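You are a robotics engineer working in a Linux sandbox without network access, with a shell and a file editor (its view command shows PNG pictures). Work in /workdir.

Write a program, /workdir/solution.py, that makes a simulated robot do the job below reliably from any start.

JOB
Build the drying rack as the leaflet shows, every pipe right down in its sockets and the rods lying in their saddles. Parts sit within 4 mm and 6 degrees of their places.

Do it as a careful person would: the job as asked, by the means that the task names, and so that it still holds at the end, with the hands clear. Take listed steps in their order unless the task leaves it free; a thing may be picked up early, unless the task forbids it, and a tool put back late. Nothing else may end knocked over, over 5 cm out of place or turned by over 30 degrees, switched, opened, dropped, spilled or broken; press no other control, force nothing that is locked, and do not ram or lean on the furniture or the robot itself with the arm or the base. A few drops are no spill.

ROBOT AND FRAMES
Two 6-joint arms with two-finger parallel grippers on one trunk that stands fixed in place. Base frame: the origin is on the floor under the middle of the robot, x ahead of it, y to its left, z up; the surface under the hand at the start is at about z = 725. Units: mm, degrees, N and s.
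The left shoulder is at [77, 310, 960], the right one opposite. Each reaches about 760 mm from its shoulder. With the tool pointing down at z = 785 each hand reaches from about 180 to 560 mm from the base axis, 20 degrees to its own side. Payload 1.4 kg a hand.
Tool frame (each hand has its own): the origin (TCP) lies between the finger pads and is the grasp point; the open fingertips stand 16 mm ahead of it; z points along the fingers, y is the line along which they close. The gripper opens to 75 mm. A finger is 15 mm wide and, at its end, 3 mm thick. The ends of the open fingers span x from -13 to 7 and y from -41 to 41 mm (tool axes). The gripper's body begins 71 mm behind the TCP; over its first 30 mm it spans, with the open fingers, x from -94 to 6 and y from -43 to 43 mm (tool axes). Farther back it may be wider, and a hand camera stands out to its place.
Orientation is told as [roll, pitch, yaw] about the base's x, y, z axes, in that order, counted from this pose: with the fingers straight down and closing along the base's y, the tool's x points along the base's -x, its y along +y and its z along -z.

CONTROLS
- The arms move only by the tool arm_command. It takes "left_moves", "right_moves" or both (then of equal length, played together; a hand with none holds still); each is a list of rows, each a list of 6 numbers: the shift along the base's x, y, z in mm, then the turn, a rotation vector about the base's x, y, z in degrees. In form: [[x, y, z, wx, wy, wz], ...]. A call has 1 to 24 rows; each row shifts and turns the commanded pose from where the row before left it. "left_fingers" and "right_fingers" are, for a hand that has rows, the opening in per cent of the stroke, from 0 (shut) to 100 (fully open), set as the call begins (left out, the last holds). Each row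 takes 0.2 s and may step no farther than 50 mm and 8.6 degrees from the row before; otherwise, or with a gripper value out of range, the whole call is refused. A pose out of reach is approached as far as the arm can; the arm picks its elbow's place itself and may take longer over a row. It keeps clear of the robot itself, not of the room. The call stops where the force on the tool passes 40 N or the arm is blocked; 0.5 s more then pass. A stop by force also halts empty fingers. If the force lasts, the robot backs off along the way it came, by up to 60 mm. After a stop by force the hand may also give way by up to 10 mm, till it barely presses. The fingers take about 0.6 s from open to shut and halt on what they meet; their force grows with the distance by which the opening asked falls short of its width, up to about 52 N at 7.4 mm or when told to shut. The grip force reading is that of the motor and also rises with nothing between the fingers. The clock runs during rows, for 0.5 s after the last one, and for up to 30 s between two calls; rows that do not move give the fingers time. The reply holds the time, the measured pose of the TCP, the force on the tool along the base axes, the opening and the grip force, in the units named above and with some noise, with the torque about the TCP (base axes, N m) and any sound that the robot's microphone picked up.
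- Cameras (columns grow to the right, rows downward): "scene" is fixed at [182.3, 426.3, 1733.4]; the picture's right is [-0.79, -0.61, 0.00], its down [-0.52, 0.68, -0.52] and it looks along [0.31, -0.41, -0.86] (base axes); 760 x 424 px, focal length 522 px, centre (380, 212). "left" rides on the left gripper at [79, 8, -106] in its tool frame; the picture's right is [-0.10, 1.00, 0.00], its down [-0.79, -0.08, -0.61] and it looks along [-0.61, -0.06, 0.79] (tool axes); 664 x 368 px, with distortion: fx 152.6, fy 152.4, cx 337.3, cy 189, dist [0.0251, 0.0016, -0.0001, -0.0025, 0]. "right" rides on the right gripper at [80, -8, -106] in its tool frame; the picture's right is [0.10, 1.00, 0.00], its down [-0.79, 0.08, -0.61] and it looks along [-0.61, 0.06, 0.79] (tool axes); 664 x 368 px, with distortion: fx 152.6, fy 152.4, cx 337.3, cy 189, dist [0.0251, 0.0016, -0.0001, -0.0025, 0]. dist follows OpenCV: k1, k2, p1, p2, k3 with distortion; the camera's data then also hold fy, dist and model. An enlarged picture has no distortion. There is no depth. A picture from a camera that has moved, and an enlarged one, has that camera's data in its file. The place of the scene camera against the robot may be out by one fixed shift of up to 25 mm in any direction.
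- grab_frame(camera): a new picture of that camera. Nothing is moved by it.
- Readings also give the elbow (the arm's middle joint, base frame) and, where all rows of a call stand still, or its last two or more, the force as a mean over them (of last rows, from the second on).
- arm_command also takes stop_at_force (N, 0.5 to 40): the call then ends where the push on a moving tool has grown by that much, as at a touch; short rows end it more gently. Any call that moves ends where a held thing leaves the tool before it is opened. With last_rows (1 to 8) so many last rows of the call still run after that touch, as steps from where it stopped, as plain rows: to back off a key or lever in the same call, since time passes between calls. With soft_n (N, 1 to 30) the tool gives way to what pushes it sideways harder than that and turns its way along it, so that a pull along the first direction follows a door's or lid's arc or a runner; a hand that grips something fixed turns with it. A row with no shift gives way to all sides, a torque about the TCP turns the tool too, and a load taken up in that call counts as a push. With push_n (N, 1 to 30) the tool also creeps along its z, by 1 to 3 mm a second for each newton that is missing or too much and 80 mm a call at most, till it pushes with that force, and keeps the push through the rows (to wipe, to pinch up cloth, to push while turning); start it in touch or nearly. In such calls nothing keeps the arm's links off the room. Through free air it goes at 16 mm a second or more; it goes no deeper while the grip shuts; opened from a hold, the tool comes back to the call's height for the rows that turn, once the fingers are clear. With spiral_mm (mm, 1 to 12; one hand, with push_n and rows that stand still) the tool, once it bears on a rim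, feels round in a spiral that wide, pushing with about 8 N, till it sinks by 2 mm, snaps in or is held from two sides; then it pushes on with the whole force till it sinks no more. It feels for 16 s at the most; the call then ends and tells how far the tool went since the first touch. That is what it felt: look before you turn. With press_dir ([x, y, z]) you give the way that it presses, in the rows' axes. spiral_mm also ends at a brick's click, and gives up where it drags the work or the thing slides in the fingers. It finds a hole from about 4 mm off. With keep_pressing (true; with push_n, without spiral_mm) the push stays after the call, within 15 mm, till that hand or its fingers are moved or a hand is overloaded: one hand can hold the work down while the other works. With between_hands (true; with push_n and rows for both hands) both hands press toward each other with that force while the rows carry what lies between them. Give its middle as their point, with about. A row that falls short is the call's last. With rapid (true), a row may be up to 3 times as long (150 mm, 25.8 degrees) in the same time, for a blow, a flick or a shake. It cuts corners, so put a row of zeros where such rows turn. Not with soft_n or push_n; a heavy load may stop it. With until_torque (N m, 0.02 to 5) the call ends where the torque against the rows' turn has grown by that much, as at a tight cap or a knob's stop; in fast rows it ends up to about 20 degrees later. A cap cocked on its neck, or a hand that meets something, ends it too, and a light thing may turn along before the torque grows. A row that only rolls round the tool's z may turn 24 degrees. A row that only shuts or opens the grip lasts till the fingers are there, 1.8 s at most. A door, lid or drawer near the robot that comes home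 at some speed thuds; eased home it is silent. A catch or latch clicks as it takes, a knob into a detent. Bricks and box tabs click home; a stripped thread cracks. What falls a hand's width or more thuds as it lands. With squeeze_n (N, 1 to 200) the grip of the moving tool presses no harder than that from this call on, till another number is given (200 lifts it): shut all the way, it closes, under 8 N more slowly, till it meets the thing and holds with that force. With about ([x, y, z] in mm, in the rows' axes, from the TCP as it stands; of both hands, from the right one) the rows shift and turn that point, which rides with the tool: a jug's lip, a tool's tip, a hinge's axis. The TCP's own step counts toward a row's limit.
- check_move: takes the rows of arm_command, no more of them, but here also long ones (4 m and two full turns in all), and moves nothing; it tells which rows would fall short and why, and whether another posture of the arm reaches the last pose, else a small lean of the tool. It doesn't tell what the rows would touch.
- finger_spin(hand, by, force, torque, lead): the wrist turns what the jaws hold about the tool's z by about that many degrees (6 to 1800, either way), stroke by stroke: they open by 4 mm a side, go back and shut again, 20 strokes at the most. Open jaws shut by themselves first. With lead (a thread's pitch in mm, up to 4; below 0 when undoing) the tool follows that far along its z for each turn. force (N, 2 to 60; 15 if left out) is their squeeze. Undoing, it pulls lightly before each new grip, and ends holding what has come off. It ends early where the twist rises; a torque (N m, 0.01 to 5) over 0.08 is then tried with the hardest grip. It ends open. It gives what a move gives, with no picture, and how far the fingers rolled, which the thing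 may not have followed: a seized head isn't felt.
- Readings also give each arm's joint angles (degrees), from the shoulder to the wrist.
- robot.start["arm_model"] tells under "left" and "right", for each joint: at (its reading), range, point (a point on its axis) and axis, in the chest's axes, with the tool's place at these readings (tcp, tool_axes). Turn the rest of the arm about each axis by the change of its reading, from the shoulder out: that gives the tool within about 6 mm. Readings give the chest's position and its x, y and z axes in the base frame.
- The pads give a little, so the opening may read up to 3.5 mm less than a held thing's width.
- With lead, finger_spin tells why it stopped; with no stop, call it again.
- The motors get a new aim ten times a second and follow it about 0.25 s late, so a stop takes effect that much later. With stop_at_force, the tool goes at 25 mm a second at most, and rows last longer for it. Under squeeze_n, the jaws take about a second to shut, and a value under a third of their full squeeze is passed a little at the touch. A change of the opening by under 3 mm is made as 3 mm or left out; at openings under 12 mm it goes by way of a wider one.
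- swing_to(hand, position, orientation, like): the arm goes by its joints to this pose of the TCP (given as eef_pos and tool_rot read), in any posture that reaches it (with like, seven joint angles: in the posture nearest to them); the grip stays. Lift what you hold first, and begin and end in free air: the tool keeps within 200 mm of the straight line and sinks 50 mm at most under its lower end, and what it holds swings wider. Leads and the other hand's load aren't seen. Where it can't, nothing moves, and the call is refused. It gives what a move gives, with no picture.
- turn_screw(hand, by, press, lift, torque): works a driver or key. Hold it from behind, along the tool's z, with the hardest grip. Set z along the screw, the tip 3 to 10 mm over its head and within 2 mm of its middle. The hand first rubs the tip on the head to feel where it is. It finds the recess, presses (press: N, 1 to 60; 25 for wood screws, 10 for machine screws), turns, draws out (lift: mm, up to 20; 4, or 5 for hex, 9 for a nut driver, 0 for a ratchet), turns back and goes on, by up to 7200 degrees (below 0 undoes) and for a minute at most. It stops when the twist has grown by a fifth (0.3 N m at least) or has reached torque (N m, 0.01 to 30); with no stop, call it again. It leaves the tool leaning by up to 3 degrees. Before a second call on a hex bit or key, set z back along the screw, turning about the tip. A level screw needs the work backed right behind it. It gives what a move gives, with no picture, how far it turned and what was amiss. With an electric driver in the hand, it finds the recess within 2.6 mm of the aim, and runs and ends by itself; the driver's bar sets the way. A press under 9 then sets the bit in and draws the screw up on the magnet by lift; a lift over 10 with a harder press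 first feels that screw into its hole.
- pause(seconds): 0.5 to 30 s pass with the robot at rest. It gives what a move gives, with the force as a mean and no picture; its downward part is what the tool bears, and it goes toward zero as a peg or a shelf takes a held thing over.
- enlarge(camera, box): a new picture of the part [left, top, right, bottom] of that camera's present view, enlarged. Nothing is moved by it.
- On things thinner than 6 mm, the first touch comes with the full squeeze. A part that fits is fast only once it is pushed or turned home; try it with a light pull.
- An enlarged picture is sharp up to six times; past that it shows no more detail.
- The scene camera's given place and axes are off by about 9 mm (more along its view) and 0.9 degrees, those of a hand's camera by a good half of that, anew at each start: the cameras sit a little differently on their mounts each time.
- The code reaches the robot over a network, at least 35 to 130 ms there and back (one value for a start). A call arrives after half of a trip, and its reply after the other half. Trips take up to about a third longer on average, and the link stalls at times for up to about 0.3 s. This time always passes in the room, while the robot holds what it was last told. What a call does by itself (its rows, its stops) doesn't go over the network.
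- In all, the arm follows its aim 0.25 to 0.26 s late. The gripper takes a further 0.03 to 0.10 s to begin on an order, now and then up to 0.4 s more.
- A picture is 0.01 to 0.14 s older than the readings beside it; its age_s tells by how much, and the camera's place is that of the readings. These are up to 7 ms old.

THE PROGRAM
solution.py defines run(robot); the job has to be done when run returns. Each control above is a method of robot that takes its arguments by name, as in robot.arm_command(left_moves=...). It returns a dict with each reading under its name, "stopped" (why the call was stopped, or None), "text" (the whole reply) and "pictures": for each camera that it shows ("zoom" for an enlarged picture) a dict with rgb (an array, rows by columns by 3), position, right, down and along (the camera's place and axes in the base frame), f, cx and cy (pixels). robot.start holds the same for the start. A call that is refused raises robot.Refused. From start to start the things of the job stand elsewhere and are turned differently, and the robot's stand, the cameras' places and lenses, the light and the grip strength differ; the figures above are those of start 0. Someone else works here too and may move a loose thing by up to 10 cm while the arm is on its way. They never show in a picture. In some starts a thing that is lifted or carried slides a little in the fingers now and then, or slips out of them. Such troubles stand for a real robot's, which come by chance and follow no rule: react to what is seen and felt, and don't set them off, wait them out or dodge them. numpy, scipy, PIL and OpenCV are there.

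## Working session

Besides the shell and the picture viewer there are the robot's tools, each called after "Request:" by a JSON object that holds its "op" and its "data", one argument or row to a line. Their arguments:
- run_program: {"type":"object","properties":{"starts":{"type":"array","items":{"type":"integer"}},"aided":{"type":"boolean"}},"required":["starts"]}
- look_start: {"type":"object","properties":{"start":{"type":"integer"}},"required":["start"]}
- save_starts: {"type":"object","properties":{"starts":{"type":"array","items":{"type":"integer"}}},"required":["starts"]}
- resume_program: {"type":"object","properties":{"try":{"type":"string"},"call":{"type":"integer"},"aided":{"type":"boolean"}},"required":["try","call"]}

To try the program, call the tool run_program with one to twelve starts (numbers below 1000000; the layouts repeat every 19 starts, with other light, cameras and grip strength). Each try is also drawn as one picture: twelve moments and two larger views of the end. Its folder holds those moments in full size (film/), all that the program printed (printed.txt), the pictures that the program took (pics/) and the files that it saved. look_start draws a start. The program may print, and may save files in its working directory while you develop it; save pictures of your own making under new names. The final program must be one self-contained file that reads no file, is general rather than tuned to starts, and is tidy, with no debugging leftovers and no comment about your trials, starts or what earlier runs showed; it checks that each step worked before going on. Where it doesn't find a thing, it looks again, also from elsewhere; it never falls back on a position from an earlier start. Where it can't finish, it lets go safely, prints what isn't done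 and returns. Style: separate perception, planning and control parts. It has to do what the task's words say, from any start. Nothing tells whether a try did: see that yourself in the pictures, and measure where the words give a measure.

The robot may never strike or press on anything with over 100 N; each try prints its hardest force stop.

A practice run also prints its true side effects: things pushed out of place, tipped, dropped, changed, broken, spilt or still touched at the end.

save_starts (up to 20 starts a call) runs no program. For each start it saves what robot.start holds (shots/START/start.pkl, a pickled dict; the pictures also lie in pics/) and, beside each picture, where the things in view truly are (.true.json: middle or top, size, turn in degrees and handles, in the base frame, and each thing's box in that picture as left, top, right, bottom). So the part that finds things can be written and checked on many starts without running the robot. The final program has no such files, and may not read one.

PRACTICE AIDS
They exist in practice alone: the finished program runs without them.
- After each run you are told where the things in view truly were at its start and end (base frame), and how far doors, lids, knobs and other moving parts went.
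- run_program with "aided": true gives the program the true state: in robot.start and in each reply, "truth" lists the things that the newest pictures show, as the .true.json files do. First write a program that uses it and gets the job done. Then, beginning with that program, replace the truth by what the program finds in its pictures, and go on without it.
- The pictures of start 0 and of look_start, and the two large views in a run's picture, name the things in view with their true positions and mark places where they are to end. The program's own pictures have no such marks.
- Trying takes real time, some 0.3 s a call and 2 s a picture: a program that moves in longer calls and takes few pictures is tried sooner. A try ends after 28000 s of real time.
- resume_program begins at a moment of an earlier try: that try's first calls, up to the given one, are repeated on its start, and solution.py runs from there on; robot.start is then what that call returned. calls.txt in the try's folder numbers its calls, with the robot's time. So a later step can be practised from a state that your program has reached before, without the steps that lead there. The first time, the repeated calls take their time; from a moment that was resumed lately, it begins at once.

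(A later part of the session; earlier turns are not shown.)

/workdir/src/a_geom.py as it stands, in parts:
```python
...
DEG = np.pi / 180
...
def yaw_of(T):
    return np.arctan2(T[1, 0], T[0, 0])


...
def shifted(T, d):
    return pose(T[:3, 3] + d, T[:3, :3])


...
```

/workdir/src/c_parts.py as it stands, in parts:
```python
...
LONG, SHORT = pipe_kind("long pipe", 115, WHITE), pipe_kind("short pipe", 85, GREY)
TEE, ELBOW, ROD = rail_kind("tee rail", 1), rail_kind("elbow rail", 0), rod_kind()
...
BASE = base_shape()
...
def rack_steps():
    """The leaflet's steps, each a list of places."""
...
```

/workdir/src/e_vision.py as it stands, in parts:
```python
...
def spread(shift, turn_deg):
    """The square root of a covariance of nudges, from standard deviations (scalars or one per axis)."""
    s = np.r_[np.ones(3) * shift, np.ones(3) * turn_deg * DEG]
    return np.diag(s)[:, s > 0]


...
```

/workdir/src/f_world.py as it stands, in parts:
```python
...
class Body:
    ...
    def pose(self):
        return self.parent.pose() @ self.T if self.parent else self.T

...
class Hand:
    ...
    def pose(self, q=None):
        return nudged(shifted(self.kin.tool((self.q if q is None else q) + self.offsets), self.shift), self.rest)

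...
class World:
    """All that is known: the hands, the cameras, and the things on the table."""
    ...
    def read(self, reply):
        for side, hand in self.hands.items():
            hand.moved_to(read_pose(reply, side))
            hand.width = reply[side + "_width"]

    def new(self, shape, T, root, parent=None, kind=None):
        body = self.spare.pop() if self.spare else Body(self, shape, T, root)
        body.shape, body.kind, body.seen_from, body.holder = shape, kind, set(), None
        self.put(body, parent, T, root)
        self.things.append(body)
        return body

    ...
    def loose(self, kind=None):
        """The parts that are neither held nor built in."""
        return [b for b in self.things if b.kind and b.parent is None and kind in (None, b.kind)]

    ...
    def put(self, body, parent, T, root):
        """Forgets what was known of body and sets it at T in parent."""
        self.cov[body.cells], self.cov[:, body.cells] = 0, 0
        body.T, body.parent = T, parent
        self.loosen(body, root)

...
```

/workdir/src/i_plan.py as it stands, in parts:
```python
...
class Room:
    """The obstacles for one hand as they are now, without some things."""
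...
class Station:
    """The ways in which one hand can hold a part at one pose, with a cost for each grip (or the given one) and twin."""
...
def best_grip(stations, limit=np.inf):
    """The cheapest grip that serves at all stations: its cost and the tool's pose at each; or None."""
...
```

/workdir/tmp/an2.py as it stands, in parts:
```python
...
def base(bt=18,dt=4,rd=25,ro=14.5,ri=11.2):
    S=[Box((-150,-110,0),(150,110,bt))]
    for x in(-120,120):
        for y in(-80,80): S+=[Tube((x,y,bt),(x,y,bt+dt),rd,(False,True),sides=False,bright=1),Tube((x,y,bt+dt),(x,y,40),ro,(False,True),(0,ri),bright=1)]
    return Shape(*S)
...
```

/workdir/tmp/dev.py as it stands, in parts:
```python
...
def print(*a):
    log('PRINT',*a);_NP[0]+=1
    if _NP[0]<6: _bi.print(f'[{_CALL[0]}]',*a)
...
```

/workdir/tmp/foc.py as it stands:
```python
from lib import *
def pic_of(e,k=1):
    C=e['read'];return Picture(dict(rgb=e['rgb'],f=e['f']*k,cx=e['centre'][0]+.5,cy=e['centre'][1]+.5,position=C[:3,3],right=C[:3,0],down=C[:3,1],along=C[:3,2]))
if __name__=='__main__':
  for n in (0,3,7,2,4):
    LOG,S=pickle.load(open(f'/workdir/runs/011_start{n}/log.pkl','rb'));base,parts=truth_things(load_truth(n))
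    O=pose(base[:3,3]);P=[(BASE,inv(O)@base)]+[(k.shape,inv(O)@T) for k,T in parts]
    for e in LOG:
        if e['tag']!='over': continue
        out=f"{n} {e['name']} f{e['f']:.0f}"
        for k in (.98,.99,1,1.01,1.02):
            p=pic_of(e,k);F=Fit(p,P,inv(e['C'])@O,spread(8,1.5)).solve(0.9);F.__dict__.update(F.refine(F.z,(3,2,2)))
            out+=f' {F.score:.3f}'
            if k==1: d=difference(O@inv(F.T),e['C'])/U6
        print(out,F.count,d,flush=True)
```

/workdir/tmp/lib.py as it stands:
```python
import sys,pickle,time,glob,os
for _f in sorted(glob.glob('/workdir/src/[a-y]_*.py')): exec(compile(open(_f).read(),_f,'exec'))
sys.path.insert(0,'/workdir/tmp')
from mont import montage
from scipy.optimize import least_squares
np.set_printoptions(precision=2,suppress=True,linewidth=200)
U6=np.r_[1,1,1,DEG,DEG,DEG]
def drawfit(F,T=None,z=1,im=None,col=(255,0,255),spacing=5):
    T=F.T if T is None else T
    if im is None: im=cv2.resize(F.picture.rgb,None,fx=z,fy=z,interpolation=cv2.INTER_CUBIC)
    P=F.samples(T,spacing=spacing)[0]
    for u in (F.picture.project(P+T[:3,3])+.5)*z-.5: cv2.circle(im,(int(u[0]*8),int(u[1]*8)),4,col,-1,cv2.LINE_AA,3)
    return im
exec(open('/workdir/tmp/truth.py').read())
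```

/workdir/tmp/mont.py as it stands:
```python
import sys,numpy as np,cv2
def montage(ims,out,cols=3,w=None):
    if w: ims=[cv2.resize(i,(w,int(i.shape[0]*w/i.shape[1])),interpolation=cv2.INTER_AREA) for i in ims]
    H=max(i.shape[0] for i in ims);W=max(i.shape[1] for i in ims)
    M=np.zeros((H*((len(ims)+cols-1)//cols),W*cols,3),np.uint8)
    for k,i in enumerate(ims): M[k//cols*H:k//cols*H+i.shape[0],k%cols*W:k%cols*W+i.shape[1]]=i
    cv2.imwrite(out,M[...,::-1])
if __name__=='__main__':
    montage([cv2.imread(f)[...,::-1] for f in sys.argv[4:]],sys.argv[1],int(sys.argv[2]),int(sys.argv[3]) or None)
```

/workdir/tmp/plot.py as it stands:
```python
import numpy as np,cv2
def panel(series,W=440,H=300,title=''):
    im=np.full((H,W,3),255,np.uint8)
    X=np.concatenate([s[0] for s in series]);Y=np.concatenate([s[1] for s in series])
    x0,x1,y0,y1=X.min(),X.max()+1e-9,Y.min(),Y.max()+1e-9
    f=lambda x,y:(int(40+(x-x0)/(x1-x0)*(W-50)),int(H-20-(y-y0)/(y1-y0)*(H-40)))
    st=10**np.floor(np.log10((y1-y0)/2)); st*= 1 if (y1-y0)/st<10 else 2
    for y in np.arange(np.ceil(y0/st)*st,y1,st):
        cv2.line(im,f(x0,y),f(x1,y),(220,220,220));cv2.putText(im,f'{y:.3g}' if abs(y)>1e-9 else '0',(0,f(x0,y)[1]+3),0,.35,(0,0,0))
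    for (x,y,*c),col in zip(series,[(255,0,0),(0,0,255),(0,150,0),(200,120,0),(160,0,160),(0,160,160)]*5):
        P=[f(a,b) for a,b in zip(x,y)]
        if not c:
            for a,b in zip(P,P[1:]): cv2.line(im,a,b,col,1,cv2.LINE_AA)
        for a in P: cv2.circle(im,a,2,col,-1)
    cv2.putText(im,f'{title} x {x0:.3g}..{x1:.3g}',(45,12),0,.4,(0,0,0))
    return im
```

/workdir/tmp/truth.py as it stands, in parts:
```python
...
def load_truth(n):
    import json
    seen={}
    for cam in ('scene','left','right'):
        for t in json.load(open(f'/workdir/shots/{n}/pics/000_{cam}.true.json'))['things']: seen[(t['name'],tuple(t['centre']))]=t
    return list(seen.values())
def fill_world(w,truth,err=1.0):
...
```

```bash
cd /workdir/tmp; cat truth.py; echo -----; cat room2.py | head -50; echo -----; cat t6.py | head -50; ls -lt t?.py room?.py
```

```text
def truth_things(start):
    """(kind, pose) from the true lists"""
    out=[];base=None
    for t in start:
        c=np.array(t['centre']);yaw=t['yaw']*DEG
        if t['name']=='drying rack base': base=flat_pose(c[0],c[1],TABLE,yaw)
        elif 'pipe' in t['name']: out.append((LONG if 'long' in t['name'] else SHORT,pose((c[0],c[1],TABLE+12+t['size'][2]/2))))
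        elif 'rail' in t['name']: out.append((TEE if 'tee' in t['name'] else ELBOW,flat_pose(c[0],c[1],TABLE+22,yaw+np.pi/2)@LEVEL))
        elif 'rod' in t['name']: out.append((ROD,flat_pose(c[0],c[1],748,yaw)@LEVEL))
    return base,out
def load_truth(n):
    import json
    seen={}
    for cam in ('scene','left','right'):
        for t in json.load(open(f'/workdir/shots/{n}/pics/000_{cam}.true.json'))['things']: seen[(t['name'],tuple(t['centre']))]=t
    return list(seen.values())
def fill_world(w,truth,err=1.0):
    base,parts=truth_things(truth)
    w.base=w.new(BASE,base,spread((err,err,0),(0,0,err)))
    for kind,T in parts:
        w.new(kind.shape,T,spread((err,err,.3),(.2,.2,0 if kind in(LONG,SHORT) else err)),kind=kind)
        if kind is ROD: w.new(CRADLE,T,spread(0,0))
    P=np.array([T[:3,3] for k,T in parts if k in(LONG,SHORT)]);L=np.mean([T[:3,3] for k,T in parts if k is LONG],0)-P.mean(0)
    w.block=w.new(BLOCK,flat_pose(*P.mean(0)[:2],TABLE,np.arctan2(L[1],L[0])),spread((err,err,0),(0,0,err)))
-----
from foc import *
out={}
ims=[]
for n in (0,1,2,3,4,5,7,11,12,16,17):
    LOG,S=pickle.load(open(f'/workdir/runs/011_start{n}/log.pkl','rb'));base,parts=truth_things(load_truth(n))
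    O=pose(base[:3,3]);P=[(BASE,inv(O)@base)]+[(k.shape,inv(O)@T) for k,T in parts]
    s=2;X,Y=np.meshgrid(np.arange(1100,100,-s),np.arange(900,-900,-s),indexing='ij');im=np.zeros(X.shape+(3,),np.uint8)
    C0=None
    for e in [LOG[1],LOG[0],LOG[2]]+LOG[3:]:
        p=pic_of(e);C=e.get('C',S['scene'] if C0 is None else C0)
        F=Fit(p,P,inv(C)@O,spread(8,1.)).solve(0.9);F.__dict__.update(F.refine(F.z,(3,2,2)));C=O@inv(F.T)
        if e['tag']=='scene':
            if C0 is None: C0=C
            C=C0
            uv=p.project(apply(inv(C),np.stack([X,Y,X*0+TABLE],-1))).astype(np.float32)
            r=cv2.remap(p.rgb,uv[...,0],uv[...,1],cv2.INTER_LINEAR);m=r.sum(2)>im.sum(2)*100;im[m]=r[m]
        e['true']=C
    pickle.dump((LOG,S),open(f'/workdir/runs/011_start{n}/log.pkl','wb'))
    cv2.imwrite(f'top{n}.png',im[...,::-1]);print(n,C0[:3,3])
-----
from lib import *
from plot import panel
import sys
L=sum([pickle.load(open(f,'rb'))[:-15] for f in sys.argv[1:]],[])
S=np.array([l['step'] for l in L])/DEG;D=np.array([l['dq'] for l in L])/DEG;Dr=np.array([l['dqr'] for l in L])/DEG*DEG
K=np.array([l['kick'][(l['step']>0).astype(int),range(6)] for l in L])/DEG
side=np.array([l['side']=='left' for l in L])
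amp=np.sign(S)*np.minimum(K+np.abs(S)*Arm.KICK_GAIN,2.5*K)+S
Y=D.copy();Y[:,1:4]=Dr[:,1:4]+np.random.uniform(-.02,.02,(len(L),3))
montage([panel([(amp[m,j],Y[m,j],1) for m in (side,~side)],title=f'j{j+1} amp') for j in range(6)]+[panel([(S[m,j],Y[m,j],1) for m in (side,~side)],title=f'j{j+1} step') for j in range(6)],'a.png',3)
for j in range(6):
    z=S[:,j]==0;print(j,z.mean(),[ (D[z&m,j].mean().round(3),D[z&m,j].std().round(3)) for m in (side,~side)])
-rw-r--r-- 1 agent agent 1041 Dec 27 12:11 room2.py
-rw-r--r-- 1 agent agent  872 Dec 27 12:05 room1.py
-rw-r--r-- 1 agent agent 1506 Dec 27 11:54 t3.py
-rw-r--r-- 1 agent agent  817 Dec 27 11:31 t6.py
-rw-r--r-- 1 agent agent  789 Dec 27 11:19 t5.py
-rw-r--r-- 1 agent agent  471 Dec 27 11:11 t4.py
-rw-r--r-- 1 agent agent  500 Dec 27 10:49 t2.py
-rw-r--r-- 1 agent agent  391 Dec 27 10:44 t1.py
```

View /workdir/tmp/room1.png

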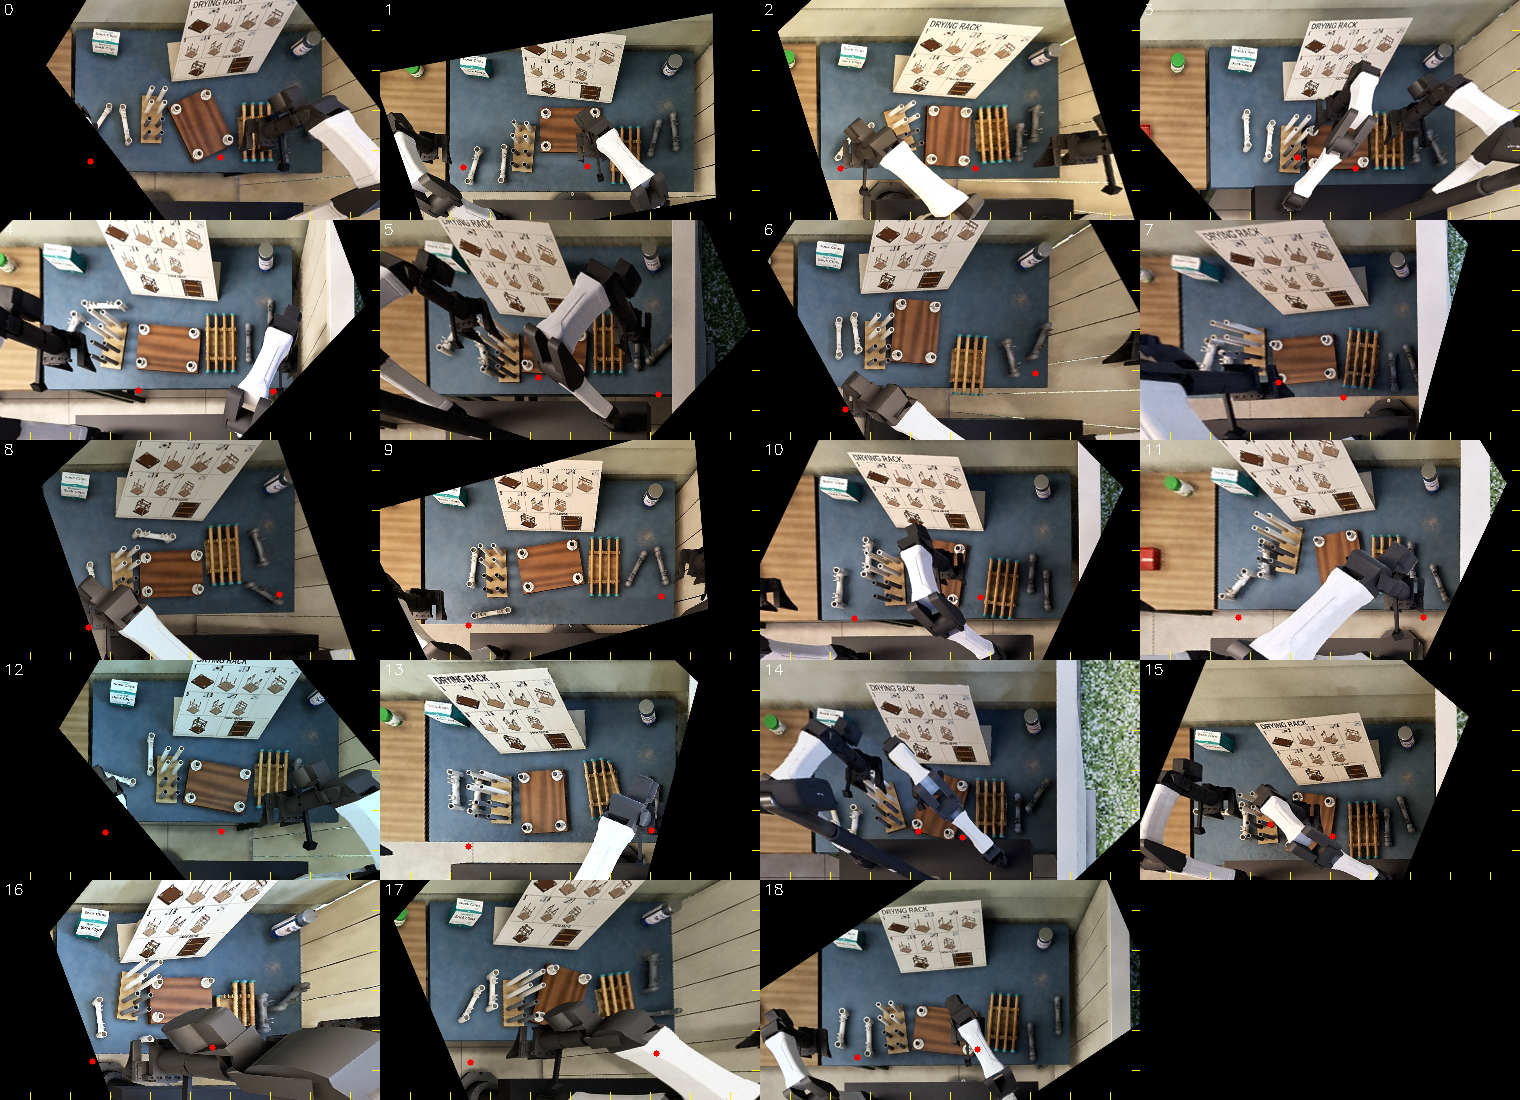

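```bash
cd /workdir/tmp; cat t3.py; cat fake.py | head -40; python3 - <<'E'
s=open('/workdir/tmp/truth.py').read()
s=s.replace("""        w.new(kind.shape,T,spread((err,err,.3),(.2,.2,0 if kind in(LONG,SHORT) else err)),kind=kind)
        if kind is ROD: w.new(CRADLE,T,spread(0,0))
""","""        b=w.new(kind.shape,T,spread((err,err,.3),(.2,.2,0 if kind in(LONG,SHORT) else err)),kind=kind);b.holder=kind.rests[0].holder;b.seen_from={1,2}
""").replace("""    w.base=w.new(BASE,base,spread((err,err,0),(0,0,err)))
""","""    w.base=w.new(BASE,base,spread((err,err,0),(0,0,err)));w.base.seen_from={1,2}
    rods=[T for k,T in parts if k is ROD]
    if len(rods)==3: parts.append((ROD,shifted(rods[2],rods[2][:3,3]-rods[1][:3,3])))
""")
open('/workdir/tmp/truth.py','w').write(s)
E
```

```text
from lib import *
def describe(hand,T):
    return f"{np.degrees(np.arccos(-T[2,2])):.0f}/{abs(np.degrees(np.arcsin(T[2,1]))):.0f}"
for n in map(int,sys.argv[1:]):
    st=pickle.load(open(f'/workdir/shots/{n}/start.pkl','rb'));w=World(st);fill_world(w,load_truth(n))
    for s,h in w.hands.items(): h.q=np.array([-50 if s=='left' else 50,10,90,60,90,0])*DEG
    out=f'{n} {w.base.T[:2,3]} {round(yaw_of(w.base.T)/DEG)}:'
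    for places in rack_steps():
        out+=' |'
        for place in sorted(places,key=lambda p:-(w.base.T@p.T)[0,3]):
            kind=place.kind;best=None
            cands=[b for b in w.things if b.kind is kind and b.parent is None]
            if not cands: continue
            for side in w.hands:
                for b in cands:
                    room=Room(w,side,[b])
                    r=best_grip([Station(room,kind,b.pose()),Station(room,kind,w.base.T@place.T)],best[0] if best else np.inf)
                    if r: best=(r[0],r[1],side,b)
            if best is None:
                b=cands[0];out+=' NONE('
                for side in w.hands:
                    r=best_grip([Station(Room(w,side,[b]),kind,w.base.T@place.T)])
                    if r: out+=f'{side[0]}{r[0]:.1f}@{describe(w.hands[side],r[1][0])}'
                out+=')'
            else:
                c,(A,B),side,b=best;h=w.hands[side]
                out+=f' {side[0]}{c:.1f}'+(f'@{describe(h,B)}' if c>3.5 else '')
            w.put(b,w.base,place.T,spread(0,0))
    print(out,flush=True)
from lib import *
for n in range(19):
  st=pickle.load(open(f'/workdir/shots/{n}/start.pkl','rb'));w=World(st)
  for s in w.hands:
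    h=w.hands[s];room=Room(w,s);b=gripper_balls(75,s)
    T=rest_pose(w,s,square((470,30,TABLE),100));c=find_way(room,T,b);print(n,s[0],h.pose()[:3,3].round(),T[:3,3].round(),c and len(c),end=' | ')
  print()
```

```bash
cd /workdir/tmp; sed -i 's/room=Room(w,side,\[b\])/room=Room(w,side,[b],other_arm=False)/; s/Station(Room(w,side,\[b\]),kind/Station(Room(w,side,[b],other_arm=False),kind/' t3.py; (timeout 550 python3 t3.py 0 1 2 3 4 5 6 7 8 9 > o1.txt &  timeout 550 python3 t3.py 10 11 12 13 14 15 16 17 18 > o2.txt; wait); cat o1.txt o2.txt
```

```text
0 [531. -54.] -154: | r3.0 l0.9 l1.3 l1.3 | l2.8 l0.8 | r1.1 r1.1 | r2.2 l1.3 l2.1 l0.2 | NONE(l1.9@61/10r2.4@53/50) r1.0 | r1.4 r1.4
1 [507.   4.] -89: | r1.5 l0.8 l0.8 l0.1 | l2.0 l1.1 | r1.4 r0.7 | r0.8 l0.8 l0.8 l0.1 | r0.4 r3.5@51/10 | r2.0 r1.0
2 [471.  25.] -3: | l0.8 l1.7 l0.4 l0.4 | l2.0 l0.1 | r1.2 r0.7 | l1.1 r1.5 l0.1 l0.1 | r4.3@53/20 r0.4 | r1.6 r1.0
3 [391. -11.] -89: | l1.1 l0.1 l0.1 l0.1 | l1.0 l0.1 | r0.6 r0.5 | r0.4 l0.1 l0.6 l0.1 | r0.1 r1.4 | r0.9 r1.0
4 [494.  93.] -95: | l0.4 l1.3 l0.5 l0.8 | l1.3 l3.0 | r1.8 r1.2 | l0.8 l1.3 l0.1 l0.2 | NONE(l0.2@20/0r2.6@56/50) r0.8 | r2.4 r2.5
5 [449.  39.] -95: | l0.2 l1.3 l0.1 l0.1 | l0.1 l0.8 | r1.0 r0.7 | l0.4 r1.2 l0.1 l0.2 | r4.2@41/30 r0.4 | r1.5 r1.4
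6 [569. 196.] -4: | l1.6 l2.1 l0.4 l0.6 | l4.1@36/30 l0.4 | l0.8 l0.9 | l2.3 l2.3 l0.1 l0.1 | l6.9@40/40 r3.1 | l1.2 l1.2
7 [436.  97.] -85: | l0.8 l0.1 l0.2 l0.3 | l0.4 l0.1 | l1.2 r0.9 | l0.9 l0.1 l0.1 l0.1 | r0.4 r6.9@48/30 | r1.7 r1.2
8 [450. 103.] -88: | l0.8 l0.1 l0.1 l0.1 | l0.4 l1.7 | r1.6 r0.9 | l1.1 l0.2 l0.1 l0.1 | r0.8 NONE(l0.1@10/0r2.0@48/40) | r2.0 r1.2
9 [483.  98.] -80: | l1.3 l0.1 l0.1 l0.1 | l0.8 l1.5 | r1.7 r1.0 | l1.5 l0.4 l0.4 l0.1 | r0.8 NONE(l0.1@10/0r2.3@61/10) | r2.2 r1.5
10 [475.  21.] -9: | l0.9 l2.0 l0.1 l0.1 | l2.5 l0.1 | r1.2 r0.7 | l1.3 r1.0 l0.1 l0.1 | r4.2@41/30 r0.4 | r2.0 r1.0
11 [526. -31.] 10: | l3.9@60/0 l1.3 l1.6 l1.7 | l4.9@53/20 l1.1 | r0.9 r1.2 | r2.9 l1.6 l0.9 l0.2 | NONE(l2.5@56/50r2.1@48/40) r0.4 | r1.3 r1.6
12 [ 523. -102.] -100: | l1.6 r2.3 l1.3 l1.4 | l0.8 l5.8@56/30 | r0.9 r0.6 | r2.1 r1.3 l0.4 r1.8 | r2.0 r1.2 | r1.2 r0.9
13 [450. 127.] 4: | l0.8 l0.3 l0.1 l0.1 | l1.0 l0.2 | r1.2 r1.6 | l1.0 l0.4 l0.1 l0.1 | NONE(l0.6@28/20r2.5@56/50) r0.8 | r1.6 r2.1
14 [374.  30.] -16: | l0.2 l0.8 l0.1 l0.1 | l0.8 l0.1 | r0.6 r0.5 | l0.5 r1.0 l0.1 l0.2 | r1.4 r0.6 | r0.9 r0.8
15 [351. 105.] -9: | l0.1 l0.1 l0.2 l0.1 | l0.1 l0.1 | l0.5 r0.6 | l0.1 l0.4 l0.1 l0.2 | r3.7@31/10 r2.1 | l1.0 r0.9
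16 [562.  66.] -89: | l2.9 l0.9 l1.3 l1.3 | r0.8 l0.4 | l2.1 r1.6 | l3.5 l1.3 l0.8 l0.1 | r1.3 NONE(l0.4@30/0r3.5@64/60) | r3.0 r2.0
17 [556.  81.] -17: | l2.1 l2.4 l0.2 l0.8 | l6.0@40/40 l0.4 | r2.5 r1.6 | l2.5 r3.1 l0.1 l0.1 | NONE(l2.4@53/50r3.7@64/60) r1.8 | r3.0 r2.0
18 [420.   4.] 83: | l0.1 l1.3 l0.1 l0.1 | l0.1 l0.8 | r0.7 r0.6 | l0.4 r0.9 l0.1 l0.6 | r2.2 r0.1 | r1.0 r0.7
```

```bash
cd /workdir/tmp; cat > t7.py <<'E'
from lib import *
def describe(T):
    return f"{np.degrees(np.arccos(-T[2,2])):.0f}/{abs(np.degrees(np.arcsin(T[2,1]))):.0f}"
for n in map(int,sys.argv[1:]):
    st=pickle.load(open(f'/workdir/shots/{n}/start.pkl','rb'));w=World(st);fill_world(w,load_truth(n))
    out=f'{n} {w.base.T[:2,3]} {round(yaw_of(w.base.T)/DEG)}:'
    for places in rack_steps():
        kind=places[0].kind
        if kind in (TEE,ELBOW):
            out+='\n   '+kind.name[0]
            for i,place in enumerate(places):
                out+=f' P{i}:'
                for k,b in enumerate(w.loose(kind)):
                    for side in w.hands:
                        room=Room(w,side,[b],other_arm=False)
                        r=best_grip([Station(room,kind,b.pose()),Station(room,kind,w.base.T@place.T)])
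                        if r: out+=f' {k}{side[0]}{r[0]:.1f}'
            out+='  between:'
            for side in w.hands:
                room=Room(w,side,other_arm=False)
                r=best_grip([Station(room,kind,w.base.T@p.T) for p in places])
                if r: out+=f' {side[0]}{r[0]:.1f}@{describe(r[1][0])},{describe(r[1][1])}'
        for place in places: w.put(w.loose(kind)[0],w.base,place.T,spread(0,0))
    print(out,flush=True)
E
(timeout 550 python3 t7.py 0 1 2 3 4 5 6 7 8 9 > o1.txt &  timeout 550 python3 t7.py 10 11 12 13 14 15 16 17 18 > o2.txt; wait); cat o1.txt o2.txt
```

```text
0 [531. -54.] -154:
   t P0: 0l2.9 1l2.8 P1: 0l0.8 1l0.8  between: l2.4@51/10,51/10 r3.8@44/40,44/40
   e P0: P1: 0r0.7 1r1.0  between: l3.7@60/0,60/0 r5.2@53/50,53/50
1 [507.   4.] -89:
   t P0: 0l1.1 1l0.2 P1: 0l3.8 1l2.0  between: l1.6@41/10,41/10 r1.7@41/10,41/10
   e P0: 1r3.5 P1: 0r0.4 1r0.4  between: l2.3@51/10,51/10 r2.3@51/10,51/10
2 [471.  25.] -3:
   t P0: 0l0.1 1l0.1 P1: 0l2.2 1l2.0  between: l1.7@36/20,36/20 r2.1@36/20,36/20
   e P0: 0r0.4 1r0.4 P1: 0r4.4 1r4.3  between: l2.3@36/30,36/30 r2.7@41/30,41/30
3 [391. -11.] -89:
   t P0: 0l0.1 1l0.1 P1: 0l1.0 1l1.0  between: l0.6@22/10,22/10 r0.5@14/10,14/10
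   e P0: 0r1.6 1r1.4 P1: 0r0.1 1r0.1  between: l1.2@28/20,28/20 r1.0@31/10,31/10
4 [494.  93.] -95:
   t P0: 0l3.0 1l1.3 P1: 0l3.0 1l1.4  between: l0.6@22/10,22/10 r3.9@48/40,48/40
   e P0: P1: 0r0.8 1r0.8  between: l1.0@31/10,31/10 r5.0@56/50,56/50
5 [449.  39.] -95:
   t P0: 0l0.1 1l0.2 P1: 0l1.0 1l0.8  between: l0.6@22/10,22/10 r1.6@36/20,36/20
   e P0: 0r4.2 1r4.3 P1: 0r0.4 1r0.4  between: l1.0@31/10,31/10 r2.4@41/30,41/30
6 [569. 196.] -4:
   t P0: 0l0.4 1l0.4 P1: 0l8.7 1l4.1  between: l3.5@36/30,36/30
   e P0: 0l6.5 0r4.8 1r3.1 P1: 0l6.9  between: l3.5@44/40,44/40
7 [436.  97.] -85:
   t P0: 0l0.1 1l0.1 P1: 0l0.4 1l0.4  between: l0.3@14/10,14/10 r2.4@41/30,41/30
   e P0: 0r6.9 P1: 0r1.0 1r0.4  between: l0.6@22/10,22/10 r3.6@48/40,48/40
8 [450. 103.] -88:
   t P0: 0l1.7 1l0.1 P1: 0l1.7 1l0.4  between: l0.3@14/10,14/10 r2.8@41/30,41/30
   e P0: 0r5.8 P1: 0r0.8 1r1.0  between: l0.6@22/10,22/10 r3.7@48/40,48/40
9 [483.  98.] -80:
   t P0: 0l1.5 1l0.1 P1: 0l2.0 0r4.3 1l0.8  between: l0.6@22/10,22/10 r2.9@51/10,51/10
   e P0: 0r7.0 P1: 0r0.8 1r0.8  between: l1.1@31/10,31/10 r4.1@61/10,61/10
10 [475.  21.] -9:
   t P0: 0l0.1 1l0.1 P1: 0l2.6 1l2.5  between: l2.3@31/30,31/30 r1.7@36/20,36/20
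   e P0: 0r0.4 1r0.4 P1: 0r5.5 1r4.2  between: l2.6@41/30,41/30 r2.5@41/30,41/30
11 [526. -31.] 10:
   t P0: 0l1.1 1l0.4 P1: 1l4.9  between: l3.6@48/40,48/40 r3.6@44/40,44/40
   e P0: 0r0.4 1r0.4 P1:  between: l4.4@48/40,48/40 r3.9@48/40,48/40
12 [ 523. -102.] -100:
   t P0: 0l1.3 1l0.8 P1: 0l5.8 1l5.8  between: l4.4@61/10,61/10 r1.0@31/10,31/10
   e P0: 0r2.0 1r2.2 P1: 0r0.4 1r1.2  between: l5.6@61/40,61/40 r1.6@41/10,41/10
13 [450. 127.] 4:
   t P0: 0l0.1 1l0.2 P1: 0l1.0 1l1.0  between: l0.7@14/10,14/10 r3.6@48/40,48/40
   e P0: 0r0.8 1r0.8 P1:  between: l1.1@22/20,22/20 r4.9@56/50,56/50
14 [374.  30.] -16:
   t P0: 0l0.1 1l0.1 P1: 0l0.8 1l0.8  between: l0.4@14/10,14/10 r0.5@20/0,20/0
   e P0: 0r0.6 1r0.1 P1: 0r3.0 1r1.4  between: l0.9@22/20,22/20 r1.0@31/10,31/10
15 [351. 105.] -9:
   t P0: 0l0.1 1l0.1 P1: 0l0.1 1l0.1  between: l0.1@0/0,0/0 r1.0@31/10,31/10
   e P0: 0l3.7 0r2.1 1r0.5 P1: 0l3.9 0r4.2 1r3.7  between: l0.3@10/10,10/10 r1.5@41/10,41/10
16 [562.  66.] -89:
   t P0: 0l0.4 0r6.8 1l0.4 P1: 0l2.0 0r0.8 1l2.0  between: l1.6@41/10,41/10 r5.5@56/50,56/50
   e P0: P1: 0r1.4 1r1.3  between: l2.2@51/10,51/10 r6.2@61/40,61/40
17 [556.  81.] -17:
   t P0: 0l0.4 1l0.4 P1: 0l6.8 1l6.0  between: l3.8@44/40,44/40 r5.7@61/40,61/40
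   e P0: 0r1.3 1r1.8 P1:  between: l5.1@53/50,53/50 r6.8@66/50,66/50
18 [420.   4.] 83:
   t P0: 0l1.1 1l0.8 P1: 0l0.1 1l0.1  between: l0.6@22/10,22/10 r1.0@31/10,31/10
   e P0: 0r0.1 1r0.1 P1: 0r2.2  between: l1.0@31/10,31/10 r1.5@36/20,36/20
```

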